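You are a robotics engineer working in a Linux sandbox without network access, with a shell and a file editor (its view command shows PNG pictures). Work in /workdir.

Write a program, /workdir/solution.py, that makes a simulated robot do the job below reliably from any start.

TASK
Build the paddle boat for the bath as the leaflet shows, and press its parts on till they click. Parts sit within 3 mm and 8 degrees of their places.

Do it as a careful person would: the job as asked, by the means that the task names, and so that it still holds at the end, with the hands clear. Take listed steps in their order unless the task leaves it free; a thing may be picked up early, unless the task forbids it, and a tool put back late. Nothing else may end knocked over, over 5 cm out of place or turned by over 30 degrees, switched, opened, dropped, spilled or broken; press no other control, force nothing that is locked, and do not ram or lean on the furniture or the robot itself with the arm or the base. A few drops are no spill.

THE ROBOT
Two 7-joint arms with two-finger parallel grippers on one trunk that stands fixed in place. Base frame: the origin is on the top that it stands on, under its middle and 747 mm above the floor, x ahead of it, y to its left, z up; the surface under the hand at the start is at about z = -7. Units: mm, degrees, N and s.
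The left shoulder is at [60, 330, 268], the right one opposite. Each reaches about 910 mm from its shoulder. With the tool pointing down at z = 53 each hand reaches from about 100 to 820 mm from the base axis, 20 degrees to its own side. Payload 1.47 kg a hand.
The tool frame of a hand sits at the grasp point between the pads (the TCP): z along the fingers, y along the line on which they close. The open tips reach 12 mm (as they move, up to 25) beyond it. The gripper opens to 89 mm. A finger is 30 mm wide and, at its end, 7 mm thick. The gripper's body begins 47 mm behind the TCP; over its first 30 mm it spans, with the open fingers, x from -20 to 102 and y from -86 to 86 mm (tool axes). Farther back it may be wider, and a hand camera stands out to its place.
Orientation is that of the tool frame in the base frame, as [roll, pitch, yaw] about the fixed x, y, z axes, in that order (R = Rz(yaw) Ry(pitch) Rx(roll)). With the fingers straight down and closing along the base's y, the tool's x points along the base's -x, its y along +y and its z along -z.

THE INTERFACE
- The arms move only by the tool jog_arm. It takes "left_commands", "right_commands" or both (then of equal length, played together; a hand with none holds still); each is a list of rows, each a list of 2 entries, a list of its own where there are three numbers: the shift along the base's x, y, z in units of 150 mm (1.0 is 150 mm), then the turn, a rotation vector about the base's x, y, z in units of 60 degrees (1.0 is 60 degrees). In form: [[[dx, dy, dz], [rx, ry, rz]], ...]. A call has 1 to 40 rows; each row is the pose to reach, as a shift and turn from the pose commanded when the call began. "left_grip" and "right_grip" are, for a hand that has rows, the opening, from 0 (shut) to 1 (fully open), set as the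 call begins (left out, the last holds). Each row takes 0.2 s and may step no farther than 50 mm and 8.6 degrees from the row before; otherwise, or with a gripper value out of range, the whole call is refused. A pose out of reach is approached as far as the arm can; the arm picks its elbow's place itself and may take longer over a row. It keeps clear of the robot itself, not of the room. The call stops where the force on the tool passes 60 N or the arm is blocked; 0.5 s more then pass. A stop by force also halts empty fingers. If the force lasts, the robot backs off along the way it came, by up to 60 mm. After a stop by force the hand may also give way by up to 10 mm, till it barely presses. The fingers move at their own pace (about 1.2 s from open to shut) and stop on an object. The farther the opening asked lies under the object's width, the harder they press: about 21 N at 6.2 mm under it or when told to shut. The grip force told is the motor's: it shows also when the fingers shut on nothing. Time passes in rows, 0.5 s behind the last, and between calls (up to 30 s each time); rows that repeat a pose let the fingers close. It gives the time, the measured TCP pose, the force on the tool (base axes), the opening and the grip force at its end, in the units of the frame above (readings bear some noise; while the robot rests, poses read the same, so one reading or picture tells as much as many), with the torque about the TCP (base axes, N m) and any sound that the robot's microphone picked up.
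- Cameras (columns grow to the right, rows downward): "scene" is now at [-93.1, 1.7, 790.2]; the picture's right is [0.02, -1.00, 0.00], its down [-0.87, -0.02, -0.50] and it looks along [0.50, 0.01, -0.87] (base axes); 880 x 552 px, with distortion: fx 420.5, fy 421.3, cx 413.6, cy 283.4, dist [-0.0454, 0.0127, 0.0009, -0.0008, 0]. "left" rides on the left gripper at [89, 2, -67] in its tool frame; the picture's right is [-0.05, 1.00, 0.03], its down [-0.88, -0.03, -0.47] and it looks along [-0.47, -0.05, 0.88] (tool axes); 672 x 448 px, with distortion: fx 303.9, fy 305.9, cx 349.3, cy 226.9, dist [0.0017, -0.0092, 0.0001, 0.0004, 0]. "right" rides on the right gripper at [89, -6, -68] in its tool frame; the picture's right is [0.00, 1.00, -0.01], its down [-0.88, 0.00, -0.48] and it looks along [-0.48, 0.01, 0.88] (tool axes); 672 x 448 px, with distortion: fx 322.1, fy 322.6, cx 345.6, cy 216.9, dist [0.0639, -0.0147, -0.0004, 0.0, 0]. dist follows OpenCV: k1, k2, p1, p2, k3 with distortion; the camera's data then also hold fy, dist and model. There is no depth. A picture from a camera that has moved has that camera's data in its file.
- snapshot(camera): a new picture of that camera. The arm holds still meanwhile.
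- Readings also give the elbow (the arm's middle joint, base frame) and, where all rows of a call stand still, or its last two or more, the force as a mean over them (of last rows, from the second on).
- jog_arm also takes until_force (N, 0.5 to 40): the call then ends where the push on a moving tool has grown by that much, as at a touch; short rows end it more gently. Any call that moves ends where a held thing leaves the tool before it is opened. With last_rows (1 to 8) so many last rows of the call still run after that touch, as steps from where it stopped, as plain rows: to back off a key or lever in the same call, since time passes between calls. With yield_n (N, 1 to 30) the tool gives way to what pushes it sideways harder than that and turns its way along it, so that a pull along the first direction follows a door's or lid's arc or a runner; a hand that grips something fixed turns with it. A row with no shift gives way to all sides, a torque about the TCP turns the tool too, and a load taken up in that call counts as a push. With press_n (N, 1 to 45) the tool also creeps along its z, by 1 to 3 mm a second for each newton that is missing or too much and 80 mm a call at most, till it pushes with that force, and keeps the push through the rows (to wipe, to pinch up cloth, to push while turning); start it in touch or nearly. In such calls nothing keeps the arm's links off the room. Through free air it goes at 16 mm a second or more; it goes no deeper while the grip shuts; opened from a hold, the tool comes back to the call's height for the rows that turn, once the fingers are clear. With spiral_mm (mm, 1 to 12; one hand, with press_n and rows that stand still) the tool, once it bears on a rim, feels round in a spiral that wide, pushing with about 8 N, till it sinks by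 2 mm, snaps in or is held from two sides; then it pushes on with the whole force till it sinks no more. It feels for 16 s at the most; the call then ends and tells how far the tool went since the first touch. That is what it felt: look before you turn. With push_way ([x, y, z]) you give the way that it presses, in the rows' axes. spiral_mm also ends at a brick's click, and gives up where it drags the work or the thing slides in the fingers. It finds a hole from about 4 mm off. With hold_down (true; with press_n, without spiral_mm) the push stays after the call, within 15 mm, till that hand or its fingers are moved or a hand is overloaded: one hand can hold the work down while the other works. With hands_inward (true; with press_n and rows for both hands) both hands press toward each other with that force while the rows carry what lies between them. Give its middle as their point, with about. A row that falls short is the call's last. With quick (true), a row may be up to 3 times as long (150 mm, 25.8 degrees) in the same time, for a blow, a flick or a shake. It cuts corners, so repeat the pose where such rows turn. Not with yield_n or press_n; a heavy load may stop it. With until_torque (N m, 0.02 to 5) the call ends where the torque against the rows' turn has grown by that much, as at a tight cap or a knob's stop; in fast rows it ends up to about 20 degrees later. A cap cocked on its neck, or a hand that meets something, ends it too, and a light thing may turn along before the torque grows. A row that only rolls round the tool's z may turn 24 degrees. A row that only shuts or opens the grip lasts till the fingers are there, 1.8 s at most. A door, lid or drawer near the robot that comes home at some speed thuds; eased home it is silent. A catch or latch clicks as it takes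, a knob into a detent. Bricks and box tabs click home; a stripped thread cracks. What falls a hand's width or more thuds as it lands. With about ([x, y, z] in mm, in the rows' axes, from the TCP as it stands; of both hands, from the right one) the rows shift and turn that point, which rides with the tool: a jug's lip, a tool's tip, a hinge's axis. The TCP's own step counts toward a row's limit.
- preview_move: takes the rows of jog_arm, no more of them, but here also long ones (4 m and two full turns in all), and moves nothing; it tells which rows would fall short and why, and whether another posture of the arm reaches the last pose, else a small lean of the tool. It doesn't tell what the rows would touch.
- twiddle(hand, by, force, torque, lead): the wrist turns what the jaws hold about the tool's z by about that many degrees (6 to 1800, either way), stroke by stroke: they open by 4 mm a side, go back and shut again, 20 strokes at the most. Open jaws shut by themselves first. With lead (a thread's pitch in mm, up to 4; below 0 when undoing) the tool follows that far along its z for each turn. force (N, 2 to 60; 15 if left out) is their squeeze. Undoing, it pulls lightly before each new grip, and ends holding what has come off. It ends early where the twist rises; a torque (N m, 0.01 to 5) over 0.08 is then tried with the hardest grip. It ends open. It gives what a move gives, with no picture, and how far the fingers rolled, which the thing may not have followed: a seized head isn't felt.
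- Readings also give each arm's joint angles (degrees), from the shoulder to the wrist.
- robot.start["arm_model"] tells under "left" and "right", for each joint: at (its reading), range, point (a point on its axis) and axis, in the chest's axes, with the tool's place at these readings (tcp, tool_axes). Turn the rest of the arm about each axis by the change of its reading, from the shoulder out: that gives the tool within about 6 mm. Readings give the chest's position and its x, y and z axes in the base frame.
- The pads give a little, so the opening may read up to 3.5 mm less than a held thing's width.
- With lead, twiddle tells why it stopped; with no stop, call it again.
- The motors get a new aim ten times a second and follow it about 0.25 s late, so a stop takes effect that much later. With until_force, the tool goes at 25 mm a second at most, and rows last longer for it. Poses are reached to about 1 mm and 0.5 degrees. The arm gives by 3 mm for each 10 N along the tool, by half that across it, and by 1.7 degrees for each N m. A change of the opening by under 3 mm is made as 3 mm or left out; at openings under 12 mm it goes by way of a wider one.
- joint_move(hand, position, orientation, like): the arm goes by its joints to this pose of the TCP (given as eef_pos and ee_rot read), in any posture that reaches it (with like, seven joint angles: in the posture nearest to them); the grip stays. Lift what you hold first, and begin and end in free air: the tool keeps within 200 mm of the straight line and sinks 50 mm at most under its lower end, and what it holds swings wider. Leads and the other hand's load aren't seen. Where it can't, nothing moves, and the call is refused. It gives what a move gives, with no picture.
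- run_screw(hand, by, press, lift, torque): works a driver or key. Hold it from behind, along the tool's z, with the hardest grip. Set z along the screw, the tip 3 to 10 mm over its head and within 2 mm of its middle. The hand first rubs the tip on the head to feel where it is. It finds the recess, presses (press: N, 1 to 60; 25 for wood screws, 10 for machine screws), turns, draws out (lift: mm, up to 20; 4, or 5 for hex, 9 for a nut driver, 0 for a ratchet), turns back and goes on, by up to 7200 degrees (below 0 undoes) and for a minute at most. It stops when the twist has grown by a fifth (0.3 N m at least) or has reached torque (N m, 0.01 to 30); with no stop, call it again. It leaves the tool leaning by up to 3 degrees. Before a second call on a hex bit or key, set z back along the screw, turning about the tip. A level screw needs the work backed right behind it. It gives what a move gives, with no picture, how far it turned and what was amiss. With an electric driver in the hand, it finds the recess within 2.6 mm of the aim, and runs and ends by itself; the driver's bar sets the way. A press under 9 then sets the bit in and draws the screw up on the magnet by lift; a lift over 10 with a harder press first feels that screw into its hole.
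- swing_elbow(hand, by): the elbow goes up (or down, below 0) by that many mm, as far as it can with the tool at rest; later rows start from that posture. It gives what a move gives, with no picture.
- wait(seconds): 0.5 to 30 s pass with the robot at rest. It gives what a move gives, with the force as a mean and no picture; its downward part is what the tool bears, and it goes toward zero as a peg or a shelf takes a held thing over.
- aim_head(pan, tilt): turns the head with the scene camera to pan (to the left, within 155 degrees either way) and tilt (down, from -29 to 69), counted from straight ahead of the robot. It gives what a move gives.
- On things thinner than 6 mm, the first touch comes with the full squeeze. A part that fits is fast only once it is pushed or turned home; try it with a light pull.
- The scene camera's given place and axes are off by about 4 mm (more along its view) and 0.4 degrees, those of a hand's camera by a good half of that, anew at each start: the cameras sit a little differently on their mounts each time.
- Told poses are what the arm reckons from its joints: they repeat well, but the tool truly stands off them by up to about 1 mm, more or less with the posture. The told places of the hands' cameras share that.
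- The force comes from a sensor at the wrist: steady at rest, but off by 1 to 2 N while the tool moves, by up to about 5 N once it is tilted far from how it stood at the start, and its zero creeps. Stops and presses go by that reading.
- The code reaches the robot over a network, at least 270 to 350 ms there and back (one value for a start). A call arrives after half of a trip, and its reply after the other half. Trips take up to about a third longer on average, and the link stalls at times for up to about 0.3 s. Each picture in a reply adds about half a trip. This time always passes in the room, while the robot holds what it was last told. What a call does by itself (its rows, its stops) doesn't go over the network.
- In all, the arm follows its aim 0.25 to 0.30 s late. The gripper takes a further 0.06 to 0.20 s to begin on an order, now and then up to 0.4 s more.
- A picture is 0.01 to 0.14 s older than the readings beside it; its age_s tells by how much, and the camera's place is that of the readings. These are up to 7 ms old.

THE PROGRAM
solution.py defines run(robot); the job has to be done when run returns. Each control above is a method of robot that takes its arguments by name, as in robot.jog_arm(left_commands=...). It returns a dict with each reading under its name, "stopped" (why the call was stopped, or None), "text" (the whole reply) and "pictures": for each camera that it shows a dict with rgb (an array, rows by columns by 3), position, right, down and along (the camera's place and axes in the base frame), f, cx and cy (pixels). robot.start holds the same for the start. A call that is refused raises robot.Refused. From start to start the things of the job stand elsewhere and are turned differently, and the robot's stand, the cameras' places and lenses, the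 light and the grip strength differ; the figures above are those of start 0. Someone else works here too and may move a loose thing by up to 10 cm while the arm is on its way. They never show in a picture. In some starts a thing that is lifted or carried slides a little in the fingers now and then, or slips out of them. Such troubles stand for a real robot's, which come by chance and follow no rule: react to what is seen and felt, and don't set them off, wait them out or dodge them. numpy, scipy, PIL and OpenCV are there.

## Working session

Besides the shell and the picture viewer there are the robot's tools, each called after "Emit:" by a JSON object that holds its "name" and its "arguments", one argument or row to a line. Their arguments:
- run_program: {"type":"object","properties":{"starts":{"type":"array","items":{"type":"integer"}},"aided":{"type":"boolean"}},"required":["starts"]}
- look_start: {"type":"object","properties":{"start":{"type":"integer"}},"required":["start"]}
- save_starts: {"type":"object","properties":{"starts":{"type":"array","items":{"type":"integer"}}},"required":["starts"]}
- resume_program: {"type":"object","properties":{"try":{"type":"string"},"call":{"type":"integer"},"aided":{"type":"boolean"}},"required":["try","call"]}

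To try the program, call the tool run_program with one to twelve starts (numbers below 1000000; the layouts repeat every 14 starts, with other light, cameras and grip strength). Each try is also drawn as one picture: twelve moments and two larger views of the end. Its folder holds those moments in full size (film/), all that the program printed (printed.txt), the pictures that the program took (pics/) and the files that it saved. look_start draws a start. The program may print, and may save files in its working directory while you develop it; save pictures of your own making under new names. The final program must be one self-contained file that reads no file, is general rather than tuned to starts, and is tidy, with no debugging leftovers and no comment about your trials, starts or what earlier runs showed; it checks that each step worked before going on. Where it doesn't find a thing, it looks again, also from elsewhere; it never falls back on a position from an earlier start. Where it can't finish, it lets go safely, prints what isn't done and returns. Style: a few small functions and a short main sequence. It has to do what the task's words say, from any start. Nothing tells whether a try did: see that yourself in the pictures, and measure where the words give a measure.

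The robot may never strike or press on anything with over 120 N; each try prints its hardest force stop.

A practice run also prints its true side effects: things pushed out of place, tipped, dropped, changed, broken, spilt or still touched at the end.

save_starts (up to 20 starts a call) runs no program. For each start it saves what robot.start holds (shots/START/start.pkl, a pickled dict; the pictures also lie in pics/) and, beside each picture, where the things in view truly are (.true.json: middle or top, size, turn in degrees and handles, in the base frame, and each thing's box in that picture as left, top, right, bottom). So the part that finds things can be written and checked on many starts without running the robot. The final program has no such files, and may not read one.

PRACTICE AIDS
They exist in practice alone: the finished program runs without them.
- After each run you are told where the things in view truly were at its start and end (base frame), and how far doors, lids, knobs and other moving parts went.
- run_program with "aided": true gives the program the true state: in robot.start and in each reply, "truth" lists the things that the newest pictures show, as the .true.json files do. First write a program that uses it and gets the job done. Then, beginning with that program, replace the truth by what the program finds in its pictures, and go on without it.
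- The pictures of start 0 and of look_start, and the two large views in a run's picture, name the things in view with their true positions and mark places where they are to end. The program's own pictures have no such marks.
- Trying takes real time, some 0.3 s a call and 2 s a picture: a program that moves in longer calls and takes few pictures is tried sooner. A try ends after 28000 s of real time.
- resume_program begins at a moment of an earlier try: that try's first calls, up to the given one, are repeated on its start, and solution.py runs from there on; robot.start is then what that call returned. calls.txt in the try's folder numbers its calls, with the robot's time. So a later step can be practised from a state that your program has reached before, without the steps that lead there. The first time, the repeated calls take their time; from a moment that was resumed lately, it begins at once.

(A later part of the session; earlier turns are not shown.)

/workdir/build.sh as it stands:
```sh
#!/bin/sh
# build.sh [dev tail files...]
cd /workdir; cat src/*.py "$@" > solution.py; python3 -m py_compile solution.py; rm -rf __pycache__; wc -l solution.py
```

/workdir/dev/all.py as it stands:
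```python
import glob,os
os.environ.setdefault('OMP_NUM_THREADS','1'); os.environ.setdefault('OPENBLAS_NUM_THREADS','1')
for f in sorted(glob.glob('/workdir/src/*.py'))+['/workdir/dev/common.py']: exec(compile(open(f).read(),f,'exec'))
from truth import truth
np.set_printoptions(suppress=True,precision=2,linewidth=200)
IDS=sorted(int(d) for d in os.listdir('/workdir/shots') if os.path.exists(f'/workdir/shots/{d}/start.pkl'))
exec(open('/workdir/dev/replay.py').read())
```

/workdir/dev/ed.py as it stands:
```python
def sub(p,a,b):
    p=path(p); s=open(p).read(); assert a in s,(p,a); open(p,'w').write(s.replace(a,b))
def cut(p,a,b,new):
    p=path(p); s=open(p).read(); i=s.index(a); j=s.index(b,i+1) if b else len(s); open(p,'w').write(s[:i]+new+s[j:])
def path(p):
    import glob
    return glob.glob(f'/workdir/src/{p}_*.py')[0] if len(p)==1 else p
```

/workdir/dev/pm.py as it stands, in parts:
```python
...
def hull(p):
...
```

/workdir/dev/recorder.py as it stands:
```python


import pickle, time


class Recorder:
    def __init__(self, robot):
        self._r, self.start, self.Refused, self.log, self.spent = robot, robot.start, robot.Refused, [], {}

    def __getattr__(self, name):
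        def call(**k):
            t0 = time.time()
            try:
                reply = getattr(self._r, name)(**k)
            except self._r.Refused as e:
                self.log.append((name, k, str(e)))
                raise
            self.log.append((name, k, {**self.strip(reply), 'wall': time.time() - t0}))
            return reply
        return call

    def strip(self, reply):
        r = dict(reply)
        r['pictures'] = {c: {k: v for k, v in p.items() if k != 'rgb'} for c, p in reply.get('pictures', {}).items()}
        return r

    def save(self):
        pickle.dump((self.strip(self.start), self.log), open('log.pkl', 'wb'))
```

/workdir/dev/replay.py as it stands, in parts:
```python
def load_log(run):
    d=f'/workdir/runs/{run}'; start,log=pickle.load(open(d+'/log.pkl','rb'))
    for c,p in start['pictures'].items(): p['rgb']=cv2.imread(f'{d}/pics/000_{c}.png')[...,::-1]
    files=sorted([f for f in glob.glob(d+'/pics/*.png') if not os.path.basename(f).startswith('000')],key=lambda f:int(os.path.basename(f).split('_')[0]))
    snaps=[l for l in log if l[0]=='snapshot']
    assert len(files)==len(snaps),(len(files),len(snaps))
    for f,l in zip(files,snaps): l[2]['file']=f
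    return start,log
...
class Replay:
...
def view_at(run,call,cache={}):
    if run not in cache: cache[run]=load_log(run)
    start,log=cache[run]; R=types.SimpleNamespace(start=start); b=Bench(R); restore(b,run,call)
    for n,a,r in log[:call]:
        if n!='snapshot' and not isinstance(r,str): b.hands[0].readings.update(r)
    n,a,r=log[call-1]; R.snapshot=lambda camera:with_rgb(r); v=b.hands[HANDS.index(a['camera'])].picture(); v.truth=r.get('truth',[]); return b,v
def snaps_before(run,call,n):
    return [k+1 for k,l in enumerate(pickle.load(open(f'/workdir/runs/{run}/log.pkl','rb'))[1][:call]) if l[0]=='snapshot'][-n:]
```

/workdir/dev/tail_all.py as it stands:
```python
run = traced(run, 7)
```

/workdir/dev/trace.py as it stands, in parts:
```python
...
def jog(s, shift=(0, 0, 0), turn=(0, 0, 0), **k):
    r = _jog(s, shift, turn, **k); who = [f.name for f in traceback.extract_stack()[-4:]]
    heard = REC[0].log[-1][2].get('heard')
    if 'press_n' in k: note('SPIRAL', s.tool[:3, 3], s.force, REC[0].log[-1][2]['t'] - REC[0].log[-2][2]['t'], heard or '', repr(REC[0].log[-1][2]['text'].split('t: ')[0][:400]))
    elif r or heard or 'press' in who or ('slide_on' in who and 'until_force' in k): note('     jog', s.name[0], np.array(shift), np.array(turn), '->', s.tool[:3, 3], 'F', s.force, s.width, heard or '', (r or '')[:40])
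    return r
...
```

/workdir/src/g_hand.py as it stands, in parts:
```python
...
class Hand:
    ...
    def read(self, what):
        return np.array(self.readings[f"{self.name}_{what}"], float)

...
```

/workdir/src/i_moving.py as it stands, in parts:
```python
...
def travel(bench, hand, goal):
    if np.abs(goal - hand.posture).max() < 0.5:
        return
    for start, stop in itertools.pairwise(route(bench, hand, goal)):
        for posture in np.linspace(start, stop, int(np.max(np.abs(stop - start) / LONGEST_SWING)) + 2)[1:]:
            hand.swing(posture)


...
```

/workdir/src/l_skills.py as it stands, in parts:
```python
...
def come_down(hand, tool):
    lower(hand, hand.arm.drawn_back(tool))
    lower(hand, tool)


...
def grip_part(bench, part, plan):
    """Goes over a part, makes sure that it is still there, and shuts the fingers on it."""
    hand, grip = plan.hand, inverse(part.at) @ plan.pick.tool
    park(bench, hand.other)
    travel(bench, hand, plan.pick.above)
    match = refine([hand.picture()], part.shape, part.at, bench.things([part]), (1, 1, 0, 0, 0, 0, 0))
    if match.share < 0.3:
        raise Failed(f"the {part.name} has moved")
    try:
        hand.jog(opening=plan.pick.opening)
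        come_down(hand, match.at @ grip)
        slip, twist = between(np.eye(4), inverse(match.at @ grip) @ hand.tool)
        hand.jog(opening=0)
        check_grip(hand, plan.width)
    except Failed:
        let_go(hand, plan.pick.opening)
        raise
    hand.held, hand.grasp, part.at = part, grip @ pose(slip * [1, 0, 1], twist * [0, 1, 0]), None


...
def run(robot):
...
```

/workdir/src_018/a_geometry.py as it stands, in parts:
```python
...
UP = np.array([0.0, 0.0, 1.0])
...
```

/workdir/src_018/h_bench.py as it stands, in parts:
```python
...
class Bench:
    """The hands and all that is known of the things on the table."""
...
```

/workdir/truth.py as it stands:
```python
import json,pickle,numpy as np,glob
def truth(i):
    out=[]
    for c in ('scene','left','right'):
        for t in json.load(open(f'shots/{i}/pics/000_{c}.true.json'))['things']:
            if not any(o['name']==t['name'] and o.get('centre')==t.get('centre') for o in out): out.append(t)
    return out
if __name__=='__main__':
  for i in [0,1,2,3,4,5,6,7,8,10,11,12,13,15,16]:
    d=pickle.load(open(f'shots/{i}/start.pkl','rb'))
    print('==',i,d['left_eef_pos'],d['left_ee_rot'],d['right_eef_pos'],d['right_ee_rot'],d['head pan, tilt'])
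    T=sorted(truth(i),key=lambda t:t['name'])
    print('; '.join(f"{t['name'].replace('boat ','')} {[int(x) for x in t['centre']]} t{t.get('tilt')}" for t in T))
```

```bash
cd /workdir && python3 - <<'E'
exec(open('dev/ed.py').read())
sub('l','''            travel(bench, hand, plan.pick.above)
        hand.jog(UP * (plan.pick''','''            travel(bench, hand, plan.pick.above)
            come_down(hand, plan.pick.tool)
        hand.jog(UP * (plan.pick''')
E
./build.sh dev/recorder.py dev/trace.py dev/tail_all.py
```

```text
1938 solution.py
```

Emit:
{"name": "run_program", "arguments": {
  "starts": [0,27,25,19],
  "aided": true
}}

```text
start 0: the program ran to its end; ended at 1781 s after 858 calls; force stops 0; side effects: none; picture: runs/021_start0/film.png
truly, at the start (base frame, mm): boat hull middle [538.0, 41.0, 24.0], turned 6.0 degrees; ballast block middle [341.0, 202.0, 16.0], turned -59.0 degrees; paddle wheel middle [956.0, 172.0, 23.0], turned 23.0 degrees; life ring middle [348.0, 84.0, 6.0], turned 77.0 degrees; boat cabin middle [440.0, -142.0, 14.0], turned -138.0 degrees; axle clip middle [682.0, 171.0, 8.0], turned 159.0 degrees; axle clip middle [727.0, -9.0, 8.0], turned 28.0 degrees; deck vent middle [857.0, 8.0, 10.0], turned -135.0 degrees; deck vent middle [694.0, 100.0, 11.0], turned 111.0 degrees; wheelhouse middle [87.0, 63.0, 10.0], turned -175.0 degrees; smokestack middle [184.0, 64.0, 12.0], turned -68.0 degrees; wheelhouse roof middle [304.0, -184.0, 1.0], turned -11.0 degrees; smokestack crown middle [288.0, 107.0, 8.0], turned -180.0 degrees; duck captain middle [699.0, 227.0, 12.0], turned -111.0 degrees; boat mast middle [761.0, 237.0, 8.0], turned -167.0 degrees; boat flag middle [614.0, 135.0, 8.0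], turned -110.0 degrees
truly, at the end (base frame, mm): boat hull middle [515.0, 33.0, 24.0], turned 120.0 degrees; paddle wheel middle [575.0, -68.0, 36.0], turned 120.0 degrees; life ring middle [526.0, 15.0, 78.0], turned 83.0 degrees; boat cabin middle [515.0, 33.0, 59.0], turned 120.0 degrees; axle clip middle [543.0, -87.0, 50.0], turned 119.0 degrees; axle clip middle [604.0, -51.0, 50.0], turned 119.0 degrees; deck vent middle [567.0, -11.0, 56.0], turned 131.0 degrees; deck vent middle [527.0, -34.0, 56.0], turned -67.0 degrees; wheelhouse middle [503.0, 53.0, 89.0], turned -59.0 degrees; smokestack middle [526.0, 14.0, 97.0], turned -86.0 degrees; wheelhouse roof middle [503.0, 53.0, 107.0], turned -60.0 degrees; smokestack crown middle [526.0, 14.0, 122.0], turned 71.0 degrees; duck captain middle [480.0, 94.0, 61.0], turned 120.0 degrees; boat mast middle [461.0, 128.0, 80.0], turned -47.0 degrees; boat flag middle [467.0, 118.0, 124.0], turned 122.0 degrees; boat leaflet middle [482.0, 377.0, 116.0], turned 10.0 degrees
163 it found no way there; nothing moved
wall 2351 cpu 338

start 27: the program ran to its end; ended at 2160 s after 973 calls; force stops 0; side effects: none; picture: runs/021_start27/film.png
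truly, at the start (base frame, mm): boat hull middle [238.0, 361.0, 24.0], turned -75.0 degrees; ballast block middle [82.0, 588.0, 9.0], turned 13.0 degrees; paddle wheel middle [195.0, 103.0, 29.0], turned -127.0 degrees; life ring middle [441.0, 480.0, 5.0], turned 162.0 degrees; boat cabin middle [210.0, 567.0, 21.0], turned 118.0 degrees; axle clip middle [135.0, 399.0, 0.0], turned -83.0 degrees; axle clip middle [299.0, 80.0, 7.0], turned 159.0 degrees; deck vent middle [326.0, 418.0, 10.0], turned 40.0 degrees; deck vent middle [446.0, 258.0, 10.0], turned -138.0 degrees; wheelhouse middle [126.0, 708.0, 12.0], turned -49.0 degrees; smokestack middle [394.0, 625.0, 12.0], turned 180.0 degrees; wheelhouse roof middle [320.0, 689.0, 7.0], turned 75.0 degrees; smokestack crown middle [158.0, 452.0, 7.0], turned -69.0 degrees; duck captain middle [417.0, 160.0, 12.0], turned -86.0 degrees; boat mast middle [409.0, 19.0, 5.0], turned -74.0 degrees; boat flag middle [418.0, 354.0, 8.0], turned 150.0 degrees
truly, at the end (base frame, mm): boat hull middle [286.0, 137.0, 24.0], turned 90.0 degrees; paddle wheel middle [289.0, 17.0, 36.0], turned -90.0 degrees; life ring middle [441.0, 480.0, 5.0], turned 162.0 degrees; boat cabin middle [286.0, 137.0, 59.0], turned 90.0 degrees; axle clip middle [323.0, 16.0, 50.0], turned -91.0 degrees; axle clip middle [250.0, 16.0, 50.0], turned 90.0 degrees; deck vent middle [326.0, 418.0, 10.0], turned 40.0 degrees; deck vent middle [261.0, 65.0, 60.0], turned -101.0 degrees; wheelhouse middle [126.0, 708.0, 12.0], turned -49.0 degrees; smokestack middle [394.0, 625.0, 12.0], turned -162.0 degrees; wheelhouse roof middle [320.0, 689.0, 7.0], turned 75.0 degrees; smokestack crown middle [158.0, 452.0, 7.0], turned -69.0 degrees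; duck captain middle [417.0, 160.0, 12.0], turned -86.0 degrees; boat mast middle [409.0, 19.0, 5.0], turned -74.0 degrees; boat flag middle [418.0, 354.0, 8.0], turned 150.0 degrees; boat leaflet middle [589.0, 370.0, 119.0], turned -86.0 degrees
471 the vent doesn't click
557 the vent is not to be found
663 no way to take the vent
774 the vent is not to be found
879 no way to take the vent
971 the vent is not to be found
971 the vent is not to be found
Stopped: the vent is not to be found. Not fitted: vent, vent, stack, wheelhouse, ring, crown, roof, duck, mast, flag
wall 2534 cpu 495

start 25: the program ran to its end; ended at 2464 s after 1108 calls; force stops 0; side effects: none; picture: runs/021_start25/film.png
truly, at the start (base frame, mm): boat hull middle [247.0, 390.0, 30.0], turned -87.0 degrees; ballast block middle [182.0, 616.0, 22.0], turned 131.0 degrees; paddle wheel middle [327.0, 207.0, 34.0], turned -85.0 degrees; life ring middle [158.0, 441.0, 12.0], turned 64.0 degrees; boat cabin middle [345.0, 596.0, 27.0], turned -142.0 degrees; axle clip middle [166.0, 343.0, 14.0], turned 53.0 degrees; axle clip middle [167.0, 219.0, 14.0], turned 33.0 degrees; deck vent middle [420.0, 140.0, 17.0], turned -18.0 degrees; deck vent middle [483.0, 216.0, 16.0], turned 29.0 degrees; wheelhouse middle [282.0, 705.0, 23.0], turned 56.0 degrees; smokestack middle [360.0, 727.0, 18.0], turned 89.0 degrees; wheelhouse roof middle [124.0, 670.0, 11.0], turned 19.0 degrees; smokestack crown middle [450.0, 433.0, 14.0], turned -17.0 degrees; duck captain middle [333.0, 370.0, 18.0], turned 12.0 degrees; boat mast middle [425.0, 93.0, 15.0], turned -26.0 degrees; boat flag middle [384.0, 333.0, 14.0], turned 115.0 degrees
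truly, at the end (base frame, mm): boat hull middle [311.0, 167.0, 30.0], turned 60.0 degrees; paddle wheel middle [254.0, 68.0, 41.0], turned -120.0 degrees; life ring middle [158.0, 441.0, 12.0], turned 64.0 degrees; boat cabin middle [311.0, 167.0, 64.0], turned 59.0 degrees; axle clip middle [223.0, 86.0, 55.0], turned -121.0 degrees; axle clip middle [283.0, 51.0, 55.0], turned 60.0 degrees; deck vent middle [299.0, 102.0, 61.0], turned -140.0 degrees; deck vent middle [260.0, 125.0, 61.0], turned -113.0 degrees; wheelhouse middle [319.0, 181.0, 96.0], turned -120.0 degrees; smokestack middle [300.0, 149.0, 100.0], turned -25.0 degrees; wheelhouse roof middle [124.0, 670.0, 11.0], turned 19.0 degrees; smokestack crown middle [450.0, 433.0, 14.0], turned -17.0 degrees; duck captain middle [333.0, 370.0, 18.0], turned 12.0 degrees; boat mast middle [425.0, 93.0, 15.0], turned -26.0 degrees; boat flag middle [384.0, 333.0, 14.0], turned 115.0 degrees; bath boat board middle [320.0, 394.0, 3.0], turned -87.0 degrees
130 the left arm is held up
215 the fingers don't hold the part
621 the wheelhouse doesn't click
725 the wheelhouse is not to be found
859 the wheelhouse is not to be found
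969 the wheelhouse is not to be found
1103 the wheelhouse is not to be found
enough
wall 2797 cpu 518

start 19: the program ran to its end; ended at 1696 s after 814 calls; force stops 0; side effects: none; picture: runs/021_start19/film.png
truly, at the start (base frame, mm): boat hull middle [263.0, 388.0, 28.0], turned 75.0 degrees; ballast block middle [505.0, 452.0, 21.0], turned -43.0 degrees; paddle wheel middle [253.0, 157.0, 33.0], turned -1.0 degrees; boat cabin middle [419.0, 440.0, 25.0], turned -82.0 degrees; axle clip middle [366.0, 30.0, 12.0], turned 38.0 degrees; axle clip middle [183.0, 70.0, 12.0], turned 101.0 degrees; deck vent middle [110.0, 202.0, 9.0], turned 108.0 degrees; deck vent middle [403.0, 311.0, 15.0], turned -60.0 degrees; wheelhouse middle [233.0, 771.0, 14.0], turned -64.0 degrees; smokestack middle [407.0, 662.0, 17.0], turned -50.0 degrees; wheelhouse roof middle [476.0, 602.0, 12.0], turned 150.0 degrees; smokestack crown middle [268.0, 572.0, 12.0], turned 55.0 degrees; duck captain middle [434.0, 135.0, 17.0], turned 33.0 degrees; boat mast middle [331.0, 170.0, 13.0], turned 44.0 degrees; bath boat board middle [357.0, 350.0, 1.0], turned -94.0 degrees; teal pajama top middle [298.0, -226.0, 20.0], its own corners (two of the hem, then the upper outer ends) [[318.0, -277.0, 1.0], [293.0, -221.0, 0.0], [362.0, -198.0, -1.0], [180.0, -261.0, 0.0]], the middle of its top edge [266.0, -178.0, 0.0], 22% lying open
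truly, at the end (base frame, mm): boat hull middle [363.0, 109.0, 28.0], turned 73.0 degrees; paddle wheel middle [330.0, -2.0, 40.0], turned 73.0 degrees; life ring middle [356.0, 89.0, 81.0], turned -92.0 degrees; boat cabin middle [363.0, 109.0, 62.0], turned 73.0 degrees; axle clip middle [363.0, -11.0, 54.0], turned 74.0 degrees; axle clip middle [297.0, 9.0, 54.0], turned -108.0 degrees; deck vent middle [367.0, 42.0, 59.0], turned -37.0 degrees; deck vent middle [323.0, 55.0, 59.0], turned -43.0 degrees; wheelhouse middle [370.0, 130.0, 91.0], turned -108.0 degrees; smokestack middle [357.0, 88.0, 99.0], turned 2.0 degrees; wheelhouse roof middle [370.0, 130.0, 109.0], turned 73.0 degrees; smokestack crown middle [357.0, 88.0, 124.0], turned -159.0 degrees; duck captain middle [383.0, 174.0, 65.0], turned 75.0 degrees; boat mast middle [394.0, 210.0, 83.0], turned -84.0 degrees; boat flag middle [391.0, 199.0, 126.0], turned 74.0 degrees; bath boat board middle [357.0, 350.0, 1.0], turned -94.0 degrees
wall 2086 cpu 284
```

```bash
cd /workdir; python3 dev/digest.py 021_start0 021_start27 021_start25 021_start19; sed -n '/^4[0-9][0-9] /p' runs/021_start27/trace.txt | cut -c1-180 | head -70
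```

```text
== 021_start0
64 hull r5 0/0 level[0.2 0.3 0.6]
100 ballast r11 0/0 | (0.5,0.7)z0.2 seen0.77
124 cabin l5 0/0 | (0.5,-0.4)z6.5 @[ 1.1 -0.5 -0.1]*
151 wheel l161 61/61 !!it found no way there; nothing moved 
180 wheel l7 0/0 | (-0.1,-0.3)z-0.3 seen0.68
203 clip l14 0/0 STOP
225 clip r20 0/0 | (0.2,0.1)z1.6 HOME snap20N [ 0.2 -0.6 -1.9]
279 clip r17 10/10
300 clip r20 0/0 | (0.1,0.6)z5.0 @[1.9 1.9 0.6] HOME snap26N [ 0.5 -1.2 -2.4]
355 vent r62 37/50
376 vent l12 0/0 | (-0.1,-0.3)z1.5 HOME snap21N [ 0.1 -0.2 -1.7]
418 vent l40 37/40
439 vent l14 7/0 | (-0.1,0.0)z4.4 HOME snap35N [ 0.2 -0.1 -1.5]
480 stack r44 23/70
504 stack l5 0/0 | (0.0,-0.3)z2.1 snap6N z0.9
535 wheelhouse r26 20/20 | (0.1,0.3)z1.3 HOME snap38N [ 0.3 -0.1 -1.5]
578 ring r24 0/0 | (0.4,0.3)z0.1 seen0.78
602 crown r14 0/0 | (-0.1,0.0)z5.9 @[-0.2 -1.7  1. ] snap15N z-3.9
630 roof l13 0/0 | (0.3,-0.2)z4.6 @[ 0.3 -0.1  0.4]*
659 duck l86 39/60 STOP
680 duck r11 0/0 | (0.4,0.3)z1.3 HOME snap29N [-0.8 -0.2 -1.4]
726 mast l42 35/60
748 mast l5 0/0 | (0.7,0.4)z5.7 @[ 0.8 -0.1 -0.5]*
774 flag l188 19/70
797 flag l66 19/70
818 flag r9 0/0 | (0.0,0.7)z2.3 HOME snap28N [-0.2  0.1 -1.4]
== 021_start27
70 wheel l20 10/10
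92 clip r23 0/0
111 hull r13 10/10 level[0.5 0.3 0.6]
151 ballast l19 10/10 | (0.5,-0.5)z0.7 seen0.69
177 cabin l11 0/0 | (0.2,-0.3)z5.8 @[-0.1  2.1  0.3] HOME snap32N [ 0.4  0.  -1.6]
216 wheel l8 0/0 | (0.3,0.3)z0.5 seen0.69
240 clip r19 0/0 | (0.0,0.2)z0.8 HOME snap40N [ 0.  -0.9 -2.5]
296 clip l92 40/40
319 clip r22 0/0 | (0.7,0.1)z4.3 @[ 1.9 -3.   0.6] HOME snap38N [-0.3 -0.7 -2.8]
376 vent l96 5/5
397 vent l29 45/40
420 vent l12 0/0 | (0.2,-0.6)z5.3 @[ 1.7  0.1 -0.5] HOME !!the vent doesn't click  !!the vent is not to be found  !!no way to take the vent  !!the vent is not to be found  !!no way to take the vent  !!the vent is not to be found  !!the vent is not to be found 
== 021_start25
69 wheel l19 10/10
85 hull l15 30/30 level[ 0.  -0.3  0.2]
121 ballast l15 0/0 !!the left arm is held up 
155 ballast l17 0/0 | (0.5,0.4)z-0.3 seen0.71
180 cabin l7 0/0 | (0.3,0.1)z1.5 snap6N z0.4
207 wheel l8 10/0 w31.1 !!the fingers don't hold the part 
238 wheel l118 38/20
258 wheel l12 20/0 | (0.3,-0.2)z0.2 seen0.58
284 clip l117 40/40
308 clip r24 0/0 | (0.5,0.5)z1.3 snap6N z0.2
350 clip r101 20/20 | (0.2,0.1)z4.9 @[0.2 0.2 0. ]*
388 vent l39 54/30 STOP
413 vent l16 0/0 | (0.2,0.0)z6.6 @[ 0.8 -0.5  0.3]*
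439 vent l97 7/7
461 vent l29 45/40
482 vent l15 0/0 | (0.5,0.0)z6.6 @[0.4 2.3 1.4] HOME snap40N [ 0.  -0.6 -2.1]
523 stack l24 30/60
543 stack l7 0/0 | (0.2,-0.4)z6.3 @[ 0.9 -1.2  0.5]*
571 wheelhouse l7 0/0 | (-0.3,-0.3)z9.1 @[-0.1  2.   3.5] HOME !!the wheelhouse doesn't click  !!the wheelhouse is not to be found  !!the wheelhouse is not to be found  !!the wheelhouse is not to be found  !!the wheelhouse is not to be found 
== 021_start19
67 clip r44 0/0
90 duck l171 0/0
114 mast l54 35/60
131 hull r9 10/10 level[-0.3  0.2  1. ]
172 ballast l11 0/0 | (0.3,-0.2)z-0.2 seen0.80
195 cabin l5 0/0 | (0.6,-0.2)z1.5 HOME snap37N [-0.2 -0.3 -1.7]
234 wheel r7 0/0 | (-0.1,0.3)z-0.5 seen0.68
261 clip r20 0/0 | (0.1,0.7)z4.9 @[-0.9 -1.4  0. ]*
300 clip r20 0/0 | (0.1,0.3)z1.0 snap6N z0.1
338 vent l32 47/40
360 vent l13 0/0 | (-0.3,-0.2)z1.2 snap11N z-0.3
389 vent l73 30/60
411 vent l14 0/0 | (0.0,-0.5)z1.3 snap11N z0.0
439 stack l31 51/40
459 stack l6 0/0 | (-0.3,-0.3)z1.9 snap5N z0.6
485 wheelhouse l6 0/0 | (0.3,0.5)z5.9 @[-2.9  0.5  1.4]*
512 ring l37 0/0 | (0.4,0.1)z34.2 | (-0.1,-1.8)z35.3 | (0.6,1.0)z34.2 | (-1.3,0.4)z-0.4 seen0.80
552 crown l15 0/0 | (0.3,-0.5)z1.8 HOME snap47N [-0.1 -0.5 -2.2]
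593 roof l13 0/0 | (-0.4,0.3)z5.4 @[ 0.  -0.4  0.8]*
619 duck l145 3/3
639 duck l65 29/70
662 duck l11 0/0 | (-0.5,-0.2)z1.2 HOME snap28N [-0.2 -0.4 -1.1]
701 mast l6 0/0 | (0.6,-0.4)z1.2 HOME snap26N [ 0.1  0.  -1.5]
739 flag l268 40/40
759 flag l329 18/70
779 flag l47 30/60 | (-0.1,-0.9)z2.6 HOME snap26N [ 0.7  0.1 -1.7]
400    grip_part vent 0.85 [0.1 0.3 0. ] [ 0. -0.  0.] err [0.3 0.7 1.4] lean 85/84
409    follow_held vent 0.42 [0.2 0.2 0. ] [ 0. -0. -0.] err [-1.4  0.8  0.6] lean 0/2
409    follow_held vent 0.66 [-1.1  0.6  1.7] [-0.8  0.1  0.3] err [-1.4  0.8  0.6] lean 0/2
420 TAKE vent left cost 12 (1,4) lean 0/0 w 24.6 [320.8 533.5  18.1] L0 -> [257.9  66.6  38.7] L0 t 885.6
422    grip_part vent 0.66 [-0.1 -0.   0. ] [0. 0. 0.] err [-0.3  0.5  1.1] lean 0/0
431    follow_held vent 0.35 [-0.2  0.   0. ] [-0.  0.  0.] err [ 0.3 -0.1  1.2] lean 1/1
431    follow_held vent 0.79 [-3.4  0.2  3.3] [-0.2  4.6  0. ] err [ 0.3 -0.1  1.2] lean 1/1
431    fit_boat 0.69 [0.9 0.6 0. ] [-0.  -0.   0.1] err [0.2 0.  0.6] lean 0/0
432      jog l [ -0.   -4.1 -54.4] [ 4.8 -1.7  0. ] -> [258.1  62.9  98.5] F [ 0.1 -0.5  0.2] 23.6  
433    follow_held vent 0.79 [ 0.  -0.1 -0. ] [ 0. -0.  0.] err [ 1.1  2.7 -1.8] lean 0/5
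433    fit_boat 0.59 [ 0.  -0.2  0. ] [-0.  -0.  -0.1] err [ 0.3 -0.2  0.6] lean 0/0
433    aim [257.6  61.9  80.8] True
435      jog l [ -0.2  -0.2 -10.9] [-0.1  0.2 -0.1] -> [257.8  61.3  86.1] F [ 0.4 -0.5  0.5] 23.6  stopped in row 7 (left hand): the force 
436 SPIRAL [259.3  62.   80.3] [ 0.6 -0.3  1.1] 9.700000000000045  ''
437      jog l [ 0.  0. -2.] [0. 0. 0.] -> [259.4  61.8  80.3] F [-0.9  1.4  5.6] 23.6  
438      jog l [-0.8  1.2 -3.2] [-0.3  0.1 -0.3] -> [259.5  61.5  80.3] F [-0.9  1.2 11.1] 23.6  
444    fit_boat 0.65 [2.9 5.1 0. ] [-0.   0.   0.5] err [0.2 0.9 0.6] lean 0/0
444    HOME
448      jog l [-0. -0. -8.] [0 0 0] -> [262.7  71.5 102.5] F [0.9 0.2 0.6] 0.0  stopped in row 3 (left hand): the force 
449      jog l [ 0.  0. -2.] [0. 0. 0.] -> [263.2  71.2 102.4] F [0.5 1.  4.2] 0.0  
450      jog l [-1.5  1.1 -3.2] [ 0.3  0.3 -0. ] -> [262.7  71.  102.2] F [1.  0.8 9.5] 0.0  
451      jog l [-1.4  2.2 -5.1] [ 0.5  0.3 -0. ] -> [262.8  71.  102. ] F [-0.3  0.1 18.5] 0.0  
452      jog l [-2.4  3.1 -7. ] [0.8 0.2 0.2] -> [262.8  70.6 101.8] F [-0.1 -1.5 30.7] 0.0  
453      jog l [-2.5  3.5 -7. ] [0.6 0.7 0.2] -> [262.7  70.7 101.5] F [ 0.7 -2.7 40.3] 0.0  
454      jog l [-2.3  3.3 -7. ] [ 0.9  0.5 -0.2] -> [262.5  70.1 101.3] F [ 0.  -2.4 54. ] 0.0  
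461      jog l [-0. -0. -8.] [0 0 0] -> [263.4  71.9 102.6] F [ 0.3 -0.2  0.7] 0.0  stopped in row 3 (left hand): the force 
462      jog l [ 0.  0. -2.] [0. 0. 0.] -> [264.   71.4 102.4] F [0.5 0.6 4.3] 0.0  
463      jog l [-1.5  1.6 -3.2] [ 0.3  0.3 -0. ] -> [263.3  71.3 102.2] F [0.5 0.4 9.9] 0.0  
464      jog l [-1.2  3.  -5.1] [ 0.5  0.5 -0. ] -> [263.7  71.4 102. ] F [-0.7 -3.3 17.7] 0.0  
465      jog l [-2.6  3.2 -7. ] [1.2 0.3 0.2] -> [263.3  71.2 101.8] F [ 0.2 -2.4 30.1] 0.0  
466      jog l [-2.   3.6 -7. ] [ 0.5  0.4 -0.1] -> [263.4  71.5 101.5] F [-1.1 -5.  40.2] 0.0  
467      jog l [-2.4  2.9 -7. ] [0.8 0.  0.2] -> [263.6  71.3 101.4] F [ 0.7 -3.4 53.2] 0.0  
468      jog l [-1.2  1.7 -3.4] [ 0.1  0.3 -0.3] -> [263.2  71.4 101.3] F [ 0.5 -3.5 58.6] 0.0  
471 FAILED the vent doesn't click ['mount', 'fit_on', 'press_home']
476    fit_boat 0.65 [-0.1 -0.8  0. ] [-0.  -0.   0.2] err [0.1 0.1 0.6] lean 0/0
476 CHECKPOINT vent
481    settle vent 0.11 [ 0.6 -0.5  1.4] [-2.7  3.3 -0.2] err [ 3.1  7.3 -1.6] lean 4/22
481    settle vent 0.11 [-0.  -0.2  0.7] [ 0.   0.  -0.5] err [ 2.   6.2 -0.8] lean 0/22
```

```bash
cd /workdir && awk '$1>=555 && $1<=640' runs/021_start25/trace.txt | cut -c1-180 | head -60;  awk '($1>=115 && $1<=135)||($1>=200&&$1<=220)' runs/021_start25/trace.txt | cut -c1-220
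```

```text
555      jog l [ -0.2  -1.1 -56. ] [-0.3  0.1  0.3] -> [295.2 142.1 143.8] F [-0.9 -0.1 -0.4] 24.5  
556    follow_held stack 0.70 [0.1 0.1 0. ] [ 0.  0. -0.] err [-0.4 -0.6  0.1] lean 0/0
556    fit_boat 0.71 [ 0.3 -0.   0. ] [0. 0. 0.] err [-0.6  0.3  0.2] lean 0/0
556    aim [295.4 142.2 125.9] True
558      jog l [  0.1  -0.1 -11.3] [ 0.1 -0.3 -0.2] -> [295.6 141.8 132.2] F [-0.7 -0.1 -0.2] 24.5  stopped in row 6 (left hand): the force 
559 SPIRAL [296.3 141.  126.4] [-0.8  0.4  1. ] 2.2999999999999545 snap ''
565    fit_boat 0.73 [ 0.8 -1.2  0. ] [-0. -0.  0.] err [-0.8  0.1  0.2] lean 0/0
565 CHECKPOINT wheelhouse
571 TAKE wheelhouse left cost 7 (0,3) lean 0/0 w 38.9 [282.4 704.5  23. ] L0 -> [318.2 179.7  76.3] L0 t 1305.5
573    grip_part wheelhouse 0.64 [0.1 0.1 0. ] [0. 0. 0.] err [ 0.5 -0.4  0. ] lean 0/0
582    follow_held wheelhouse 0.26 [-0.7 -0.  -0. ] [ 0. -0.  0.] err [ 0.3 -0.4  4.5] lean 0/0
582    follow_held wheelhouse 0.62 [-0.1  0.4  3.9] [-0.2 10.9 -0.2] err [ 0.3 -0.4  4.5] lean 0/0
582    fit_boat 0.66 [0.3 0.1 0. ] [ 0.   0.  -0.1] err [-0.5  0.2  0.2] lean 0/0
583      jog l [ -1.1  -3.3 -54.5] [ 9.5 -5.7 -0.3] -> [316.9 176.3 130.6] F [-0.8  0.  -0.1] 38.8  
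584    follow_held wheelhouse 0.28 [-0.2  0.1 -0. ] [-0. -0. -0.] err [-0.5 -0.1  0.3] lean 0/11
584    follow_held wheelhouse 0.35 [-2.1 -0.1  1. ] [ 0.1  3.1 -0.2] err [-0.5 -0.1  0.3] lean 0/11
584    fit_boat 0.72 [0.1 0.1 0. ] [ 0.   0.  -0.2] err [-0.4  0.3  0.2] lean 0/0
584    aim [315.3 173.4 113.5] True
586      jog l [ -0.4  -0.1 -10.1] [ 0.4 -0.1 -0.2] -> [315.  173.1 122.6] F [-0.6 -0.4 -0.7] 38.8  stopped in row 3 (left hand): the force 
587 SPIRAL [315.2 175.4 117. ] [-2.6 -2.1  8.7] 17.700000000000045  ''
588      jog l [ 0.  0. -2.] [0. 0. 0.] -> [315.7 175.2 116.9] F [-3.4 -0.8 12.9] 38.8  
589      jog l [-1.6  1.  -3.2] [-0.3 -0.4  1.7] -> [315.6 175.8 116.9] F [-2.   1.5 19.2] 38.8  
595    fit_boat 0.74 [2.8 6.6 0. ] [0. 0. 0.] err [-0.7 -0.1  0.2] lean 0/0
595    HOME
598      jog l [  0.2  -0.2 -75.7] [-0.  -0.1 -0. ] -> [321.8 186.3 139.2] F [-1.1  0.3  0.4] 0.0  stopped in row 16 (left hand): the force
599      jog l [-0. -0. -8.] [0 0 0] -> [322.2 186.2 139.3] F [-0.9 -0.5 -0.6] 0.0  stopped in row 3 (left hand): the force 
600      jog l [ 0.  0. -2.] [0. 0. 0.] -> [322.6 185.7 138.9] F [-2.   0.6  3.8] 0.0  
601      jog l [-1.5  1.7 -3.2] [0. 0. 0.] -> [322.5 186.1 138.9] F [ 0.3 -0.3  7.4] 0.0  
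602      jog l [-1.7  2.  -5.1] [ 0.4  0.8 -0. ] -> [322.9 186.8 138.9] F [ 0.  -1.9 16.1] 0.0  
603      jog l [-3.1  1.1 -7. ] [ 0.1  0.4 -0. ] -> [323.1 187.1 138.7] F [-1.  -0.9 28.1] 0.0  
604      jog l [-3.8  0.6 -7. ] [ 0.3  0.5 -0. ] -> [322.9 186.8 138.5] F [ 1.8  3.5 41.1] 0.0  
605      jog l [-3.2  1.5 -6.9] [-0.3  0.8 -0. ] -> [323.1 187.  138.4] F [ 1.   3.  52.4] 0.0  
610      jog l [ -1.3  -0.6 -74.9] [0.5 0.1 0.2] -> [321.7 186.4 139. ] F [-0.7  0.2  0.7] 0.0  stopped in row 15 (left hand): the force
611      jog l [-0. -0. -8.] [0 0 0] -> [322.1 186.2 139. ] F [-0.9  0.   0.5] 0.0  stopped in row 3 (left hand): the force 
612      jog l [ 0.  0. -2.] [0. 0. 0.] -> [322.4 185.9 138.9] F [0.2 1.1 3.9] 0.0  
613      jog l [-0.4  1.2 -3.2] [0.3 0.5 0. ] -> [323.  186.1 139.1] F [-0.8  1.6  9.1] 0.0  
614      jog l [-2.1  1.9 -5.1] [0.3 0.5 0. ] -> [323.6 186.8 138.8] F [-0.8 -1.1 15.3] 0.0  
615      jog l [-4.2  0.8 -7. ] [ 0.2  0.2 -0. ] -> [323.4 186.9 138.6] F [ 0.3  2.1 29.5] 0.0  
616      jog l [-4.2  1.  -7. ] [0.3 0.9 0. ] -> [323.1 186.7 138.5] F [ 4.6  4.3 40.8] 0.0  
617      jog l [-3.3  1.6 -7. ] [0.  1.3 0. ] -> [323.4 186.8 138.3] F [ 4.4  2.2 52.3] 0.0  
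618      jog l [-2.3  0.5 -3.9] [ 0.2 -0.3 -0. ] -> [322.6 186.2 138.4] F [ 6.   5.6 58.1] 0.0  
621 FAILED the wheelhouse doesn't click ['mount', 'fit_on', 'press_home']
625    fit_boat 0.68 [0.3 0.4 0. ] [ 0.   0.  -0.7] err [-0.4  0.3  0.2] lean 0/0
625 CHECKPOINT wheelhouse
630    settle wheelhouse 0.23 [-1.6  0.9  0.8] [2.3 3.1 3.2] err [ 1.8  5.7 -2.6] lean 4/13
630    settle wheelhouse 0.18 [ 0.2  0.1 -0.2] [0.  0.  1.4] err [ 1.1  6.4 -2.8] lean 0/13
116    level err [ 0.  -0.3  0.2] lean 0/0
116 CHECKPOINT ballast
121 TAKE ballast left cost 15 (2,4) lean 0/0 w 25.2 [182.7 615.4  22.5] L0 -> [304.1 157.8  29.1] L0 t 281.0
123    grip_part ballast 0.49 [-0.1  0.3  0. ] [ 0.  0. -0.] err [ 0.6 -0.3  0.5] lean 0/0
130 FAILED the left arm is held up ['__enter__', 'holding', 'travel', 'swing']
202    fit_boat 0.76 [0.4 0.4 0. ] [0. 0. 0.] err [-0.9  0.1  0.2] lean 0/0
202 CHECKPOINT wheel
207 TAKE wheel left cost 8 (0,1) lean 10/0 w 45.0 [374.5 485.4  34.9] L0 -> [247.1  53.   14.2] L10 t 470.5
209    grip_part wheel 0.67 [ 0.2 -0.1  0. ] [0. 0. 0.] err [ 0.6 -0.7  0.9] lean 0/0
215      jog l [ 0.  0. 75.] [0 0 0] -> [381.6 488.6 150.3] F [-0.4 -0.1 -0.7] 31.1  stopped in row 3 (left hand): the held t
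215    width 31.1
215 FAILED the fingers don't hold the part ['__enter__', 'holding', 'check_grip']
```

```bash
cd /workdir && cp -r src src_021 && cat > dev/t56.py <<'E'
exec(open('dev/all.py').read())
_fh=follow_held
def follow_held(hand,view):
    OUT.append((R.k,hand.held.name,hand.grasp.copy(),sys._getframe(1).f_code.co_name,B[0].hull.at,B[0].scale)); return _fh(hand,view)
_i=Bench.__init__; B=[]
def init(s,r): _i(s,r); B[:]=[s]
Bench.__init__=init
for name in sys.argv[1:]:
    name,stop=name.split(':'); OUT=[]; R=Replay(name,int(stop))
    try: run(R)
    except End: pass
    print(name,R.k,len(OUT)); pickle.dump(OUT,open(f'v/held_{name}.pkl','wb'))
E
(timeout 570 python3 dev/t56.py 021_start0:858 021_start27:450 & timeout 570 python3 dev/t56.py 021_start25:600 021_start19:814; wait)
```

```text
021_start0 858 41
021_start27 450 18
```

```bash
cd /workdir && python3 - <<'E'
exec(open('dev/all.py').read())
s,log=load_log('021_start25')
for c in (129,130,131,214,215,216):
    n,a,r=log[c-1]; print(c,n,r['left_eef_pos'],r['left_gripper_width'],r['stopped'],r.get('heard'))
for c,(n,a,r) in enumerate(log[:260],1):
    if n=='snapshot' and (120<c<160 or 205<c<245): print(c,[(t['name'][:6],t.get('centre'),t.get('yaw'),t.get('tilt')) for t in r['truth'] if t['name'][:6] in ('ballas' if c<200 else 'paddle')])
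ims=[view_at(r,c)[1].rgb for r,c in (('021_start27',431),('021_start27',444),('021_start25',582),('021_start25',595),('021_start25',snaps_before('021_start25',155,1)[0]),('021_start25',snaps_before('021_start25',238,1)[0]))]
cv2.imwrite('v/a.png',np.vstack([np.hstack(ims[:3]),np.hstack(ims[3:])])[...,::-1])
E
```

```text
129 jog_arm [182.6, 615.4, 131.1] 25.2 None None
130 joint_move [254.4, 571.7, 135.7] 0.0 stopped (left hand): the held thing left the tool; the commanded pose is now the measured one None
131 jog_arm [253.6, 571.7, 153.1] 0.0 None None
214 jog_arm [381.5, 488.3, 74.9] 45.1 None None
215 jog_arm [381.6, 488.6, 150.3] 31.1 stopped in row 3 (left hand): the held thing left the tool; the commanded pose is now the measured one None
216 jog_arm [381.3, 488.6, 157.3] 0.0 None None
121 [('ballas', [182.0, 616.0, 22.0], 131.0, 0)]
123 [('ballas', [182.0, 616.0, 22.0], 131.0, 0)]
138 [('ballas', [298.0, 504.0, 22.0], 128.0, 0)]
140 [('ballas', [298.0, 504.0, 22.0], 128.0, 0)]
143 [('ballas', [298.0, 504.0, 22.0], 128.0, 0)]
147 [('ballas', [298.0, 504.0, 22.0], 128.0, 0)]
149 [('ballas', [298.0, 504.0, 22.0], 128.0, 0)]
151 [('ballas', [298.0, 504.0, 22.0], 128.0, 0)]
153 [('ballas', [298.0, 504.0, 22.0], 128.0, 0)]
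155 [('ballas', [298.0, 504.0, 22.0], 128.0, 0)]
157 [('ballas', [298.0, 504.0, 22.0], 128.0, 0)]
207 [('paddle', [374.0, 486.0, 34.0], 30.0, 0)]
209 [('paddle', [374.0, 486.0, 34.0], 30.0, 0)]
222 [('paddle', [403.0, 446.0, 41.0], 23.0, 57)]
224 [('paddle', [403.0, 446.0, 41.0], 23.0, 57)]
227 [('paddle', [403.0, 446.0, 41.0], 23.0, 57)]
230 [('paddle', [403.0, 446.0, 41.0], 23.0, 57)]
232 [('paddle', [403.0, 446.0, 41.0], 23.0, 57)]
234 [('paddle', [403.0, 446.0, 41.0], 23.0, 57)]
236 [('paddle', [403.0, 446.0, 41.0], 23.0, 57)]
238 [('paddle', [403.0, 446.0, 41.0], 23.0, 57)]
240 [('paddle', [403.0, 446.0, 41.0], 23.0, 57)]
```

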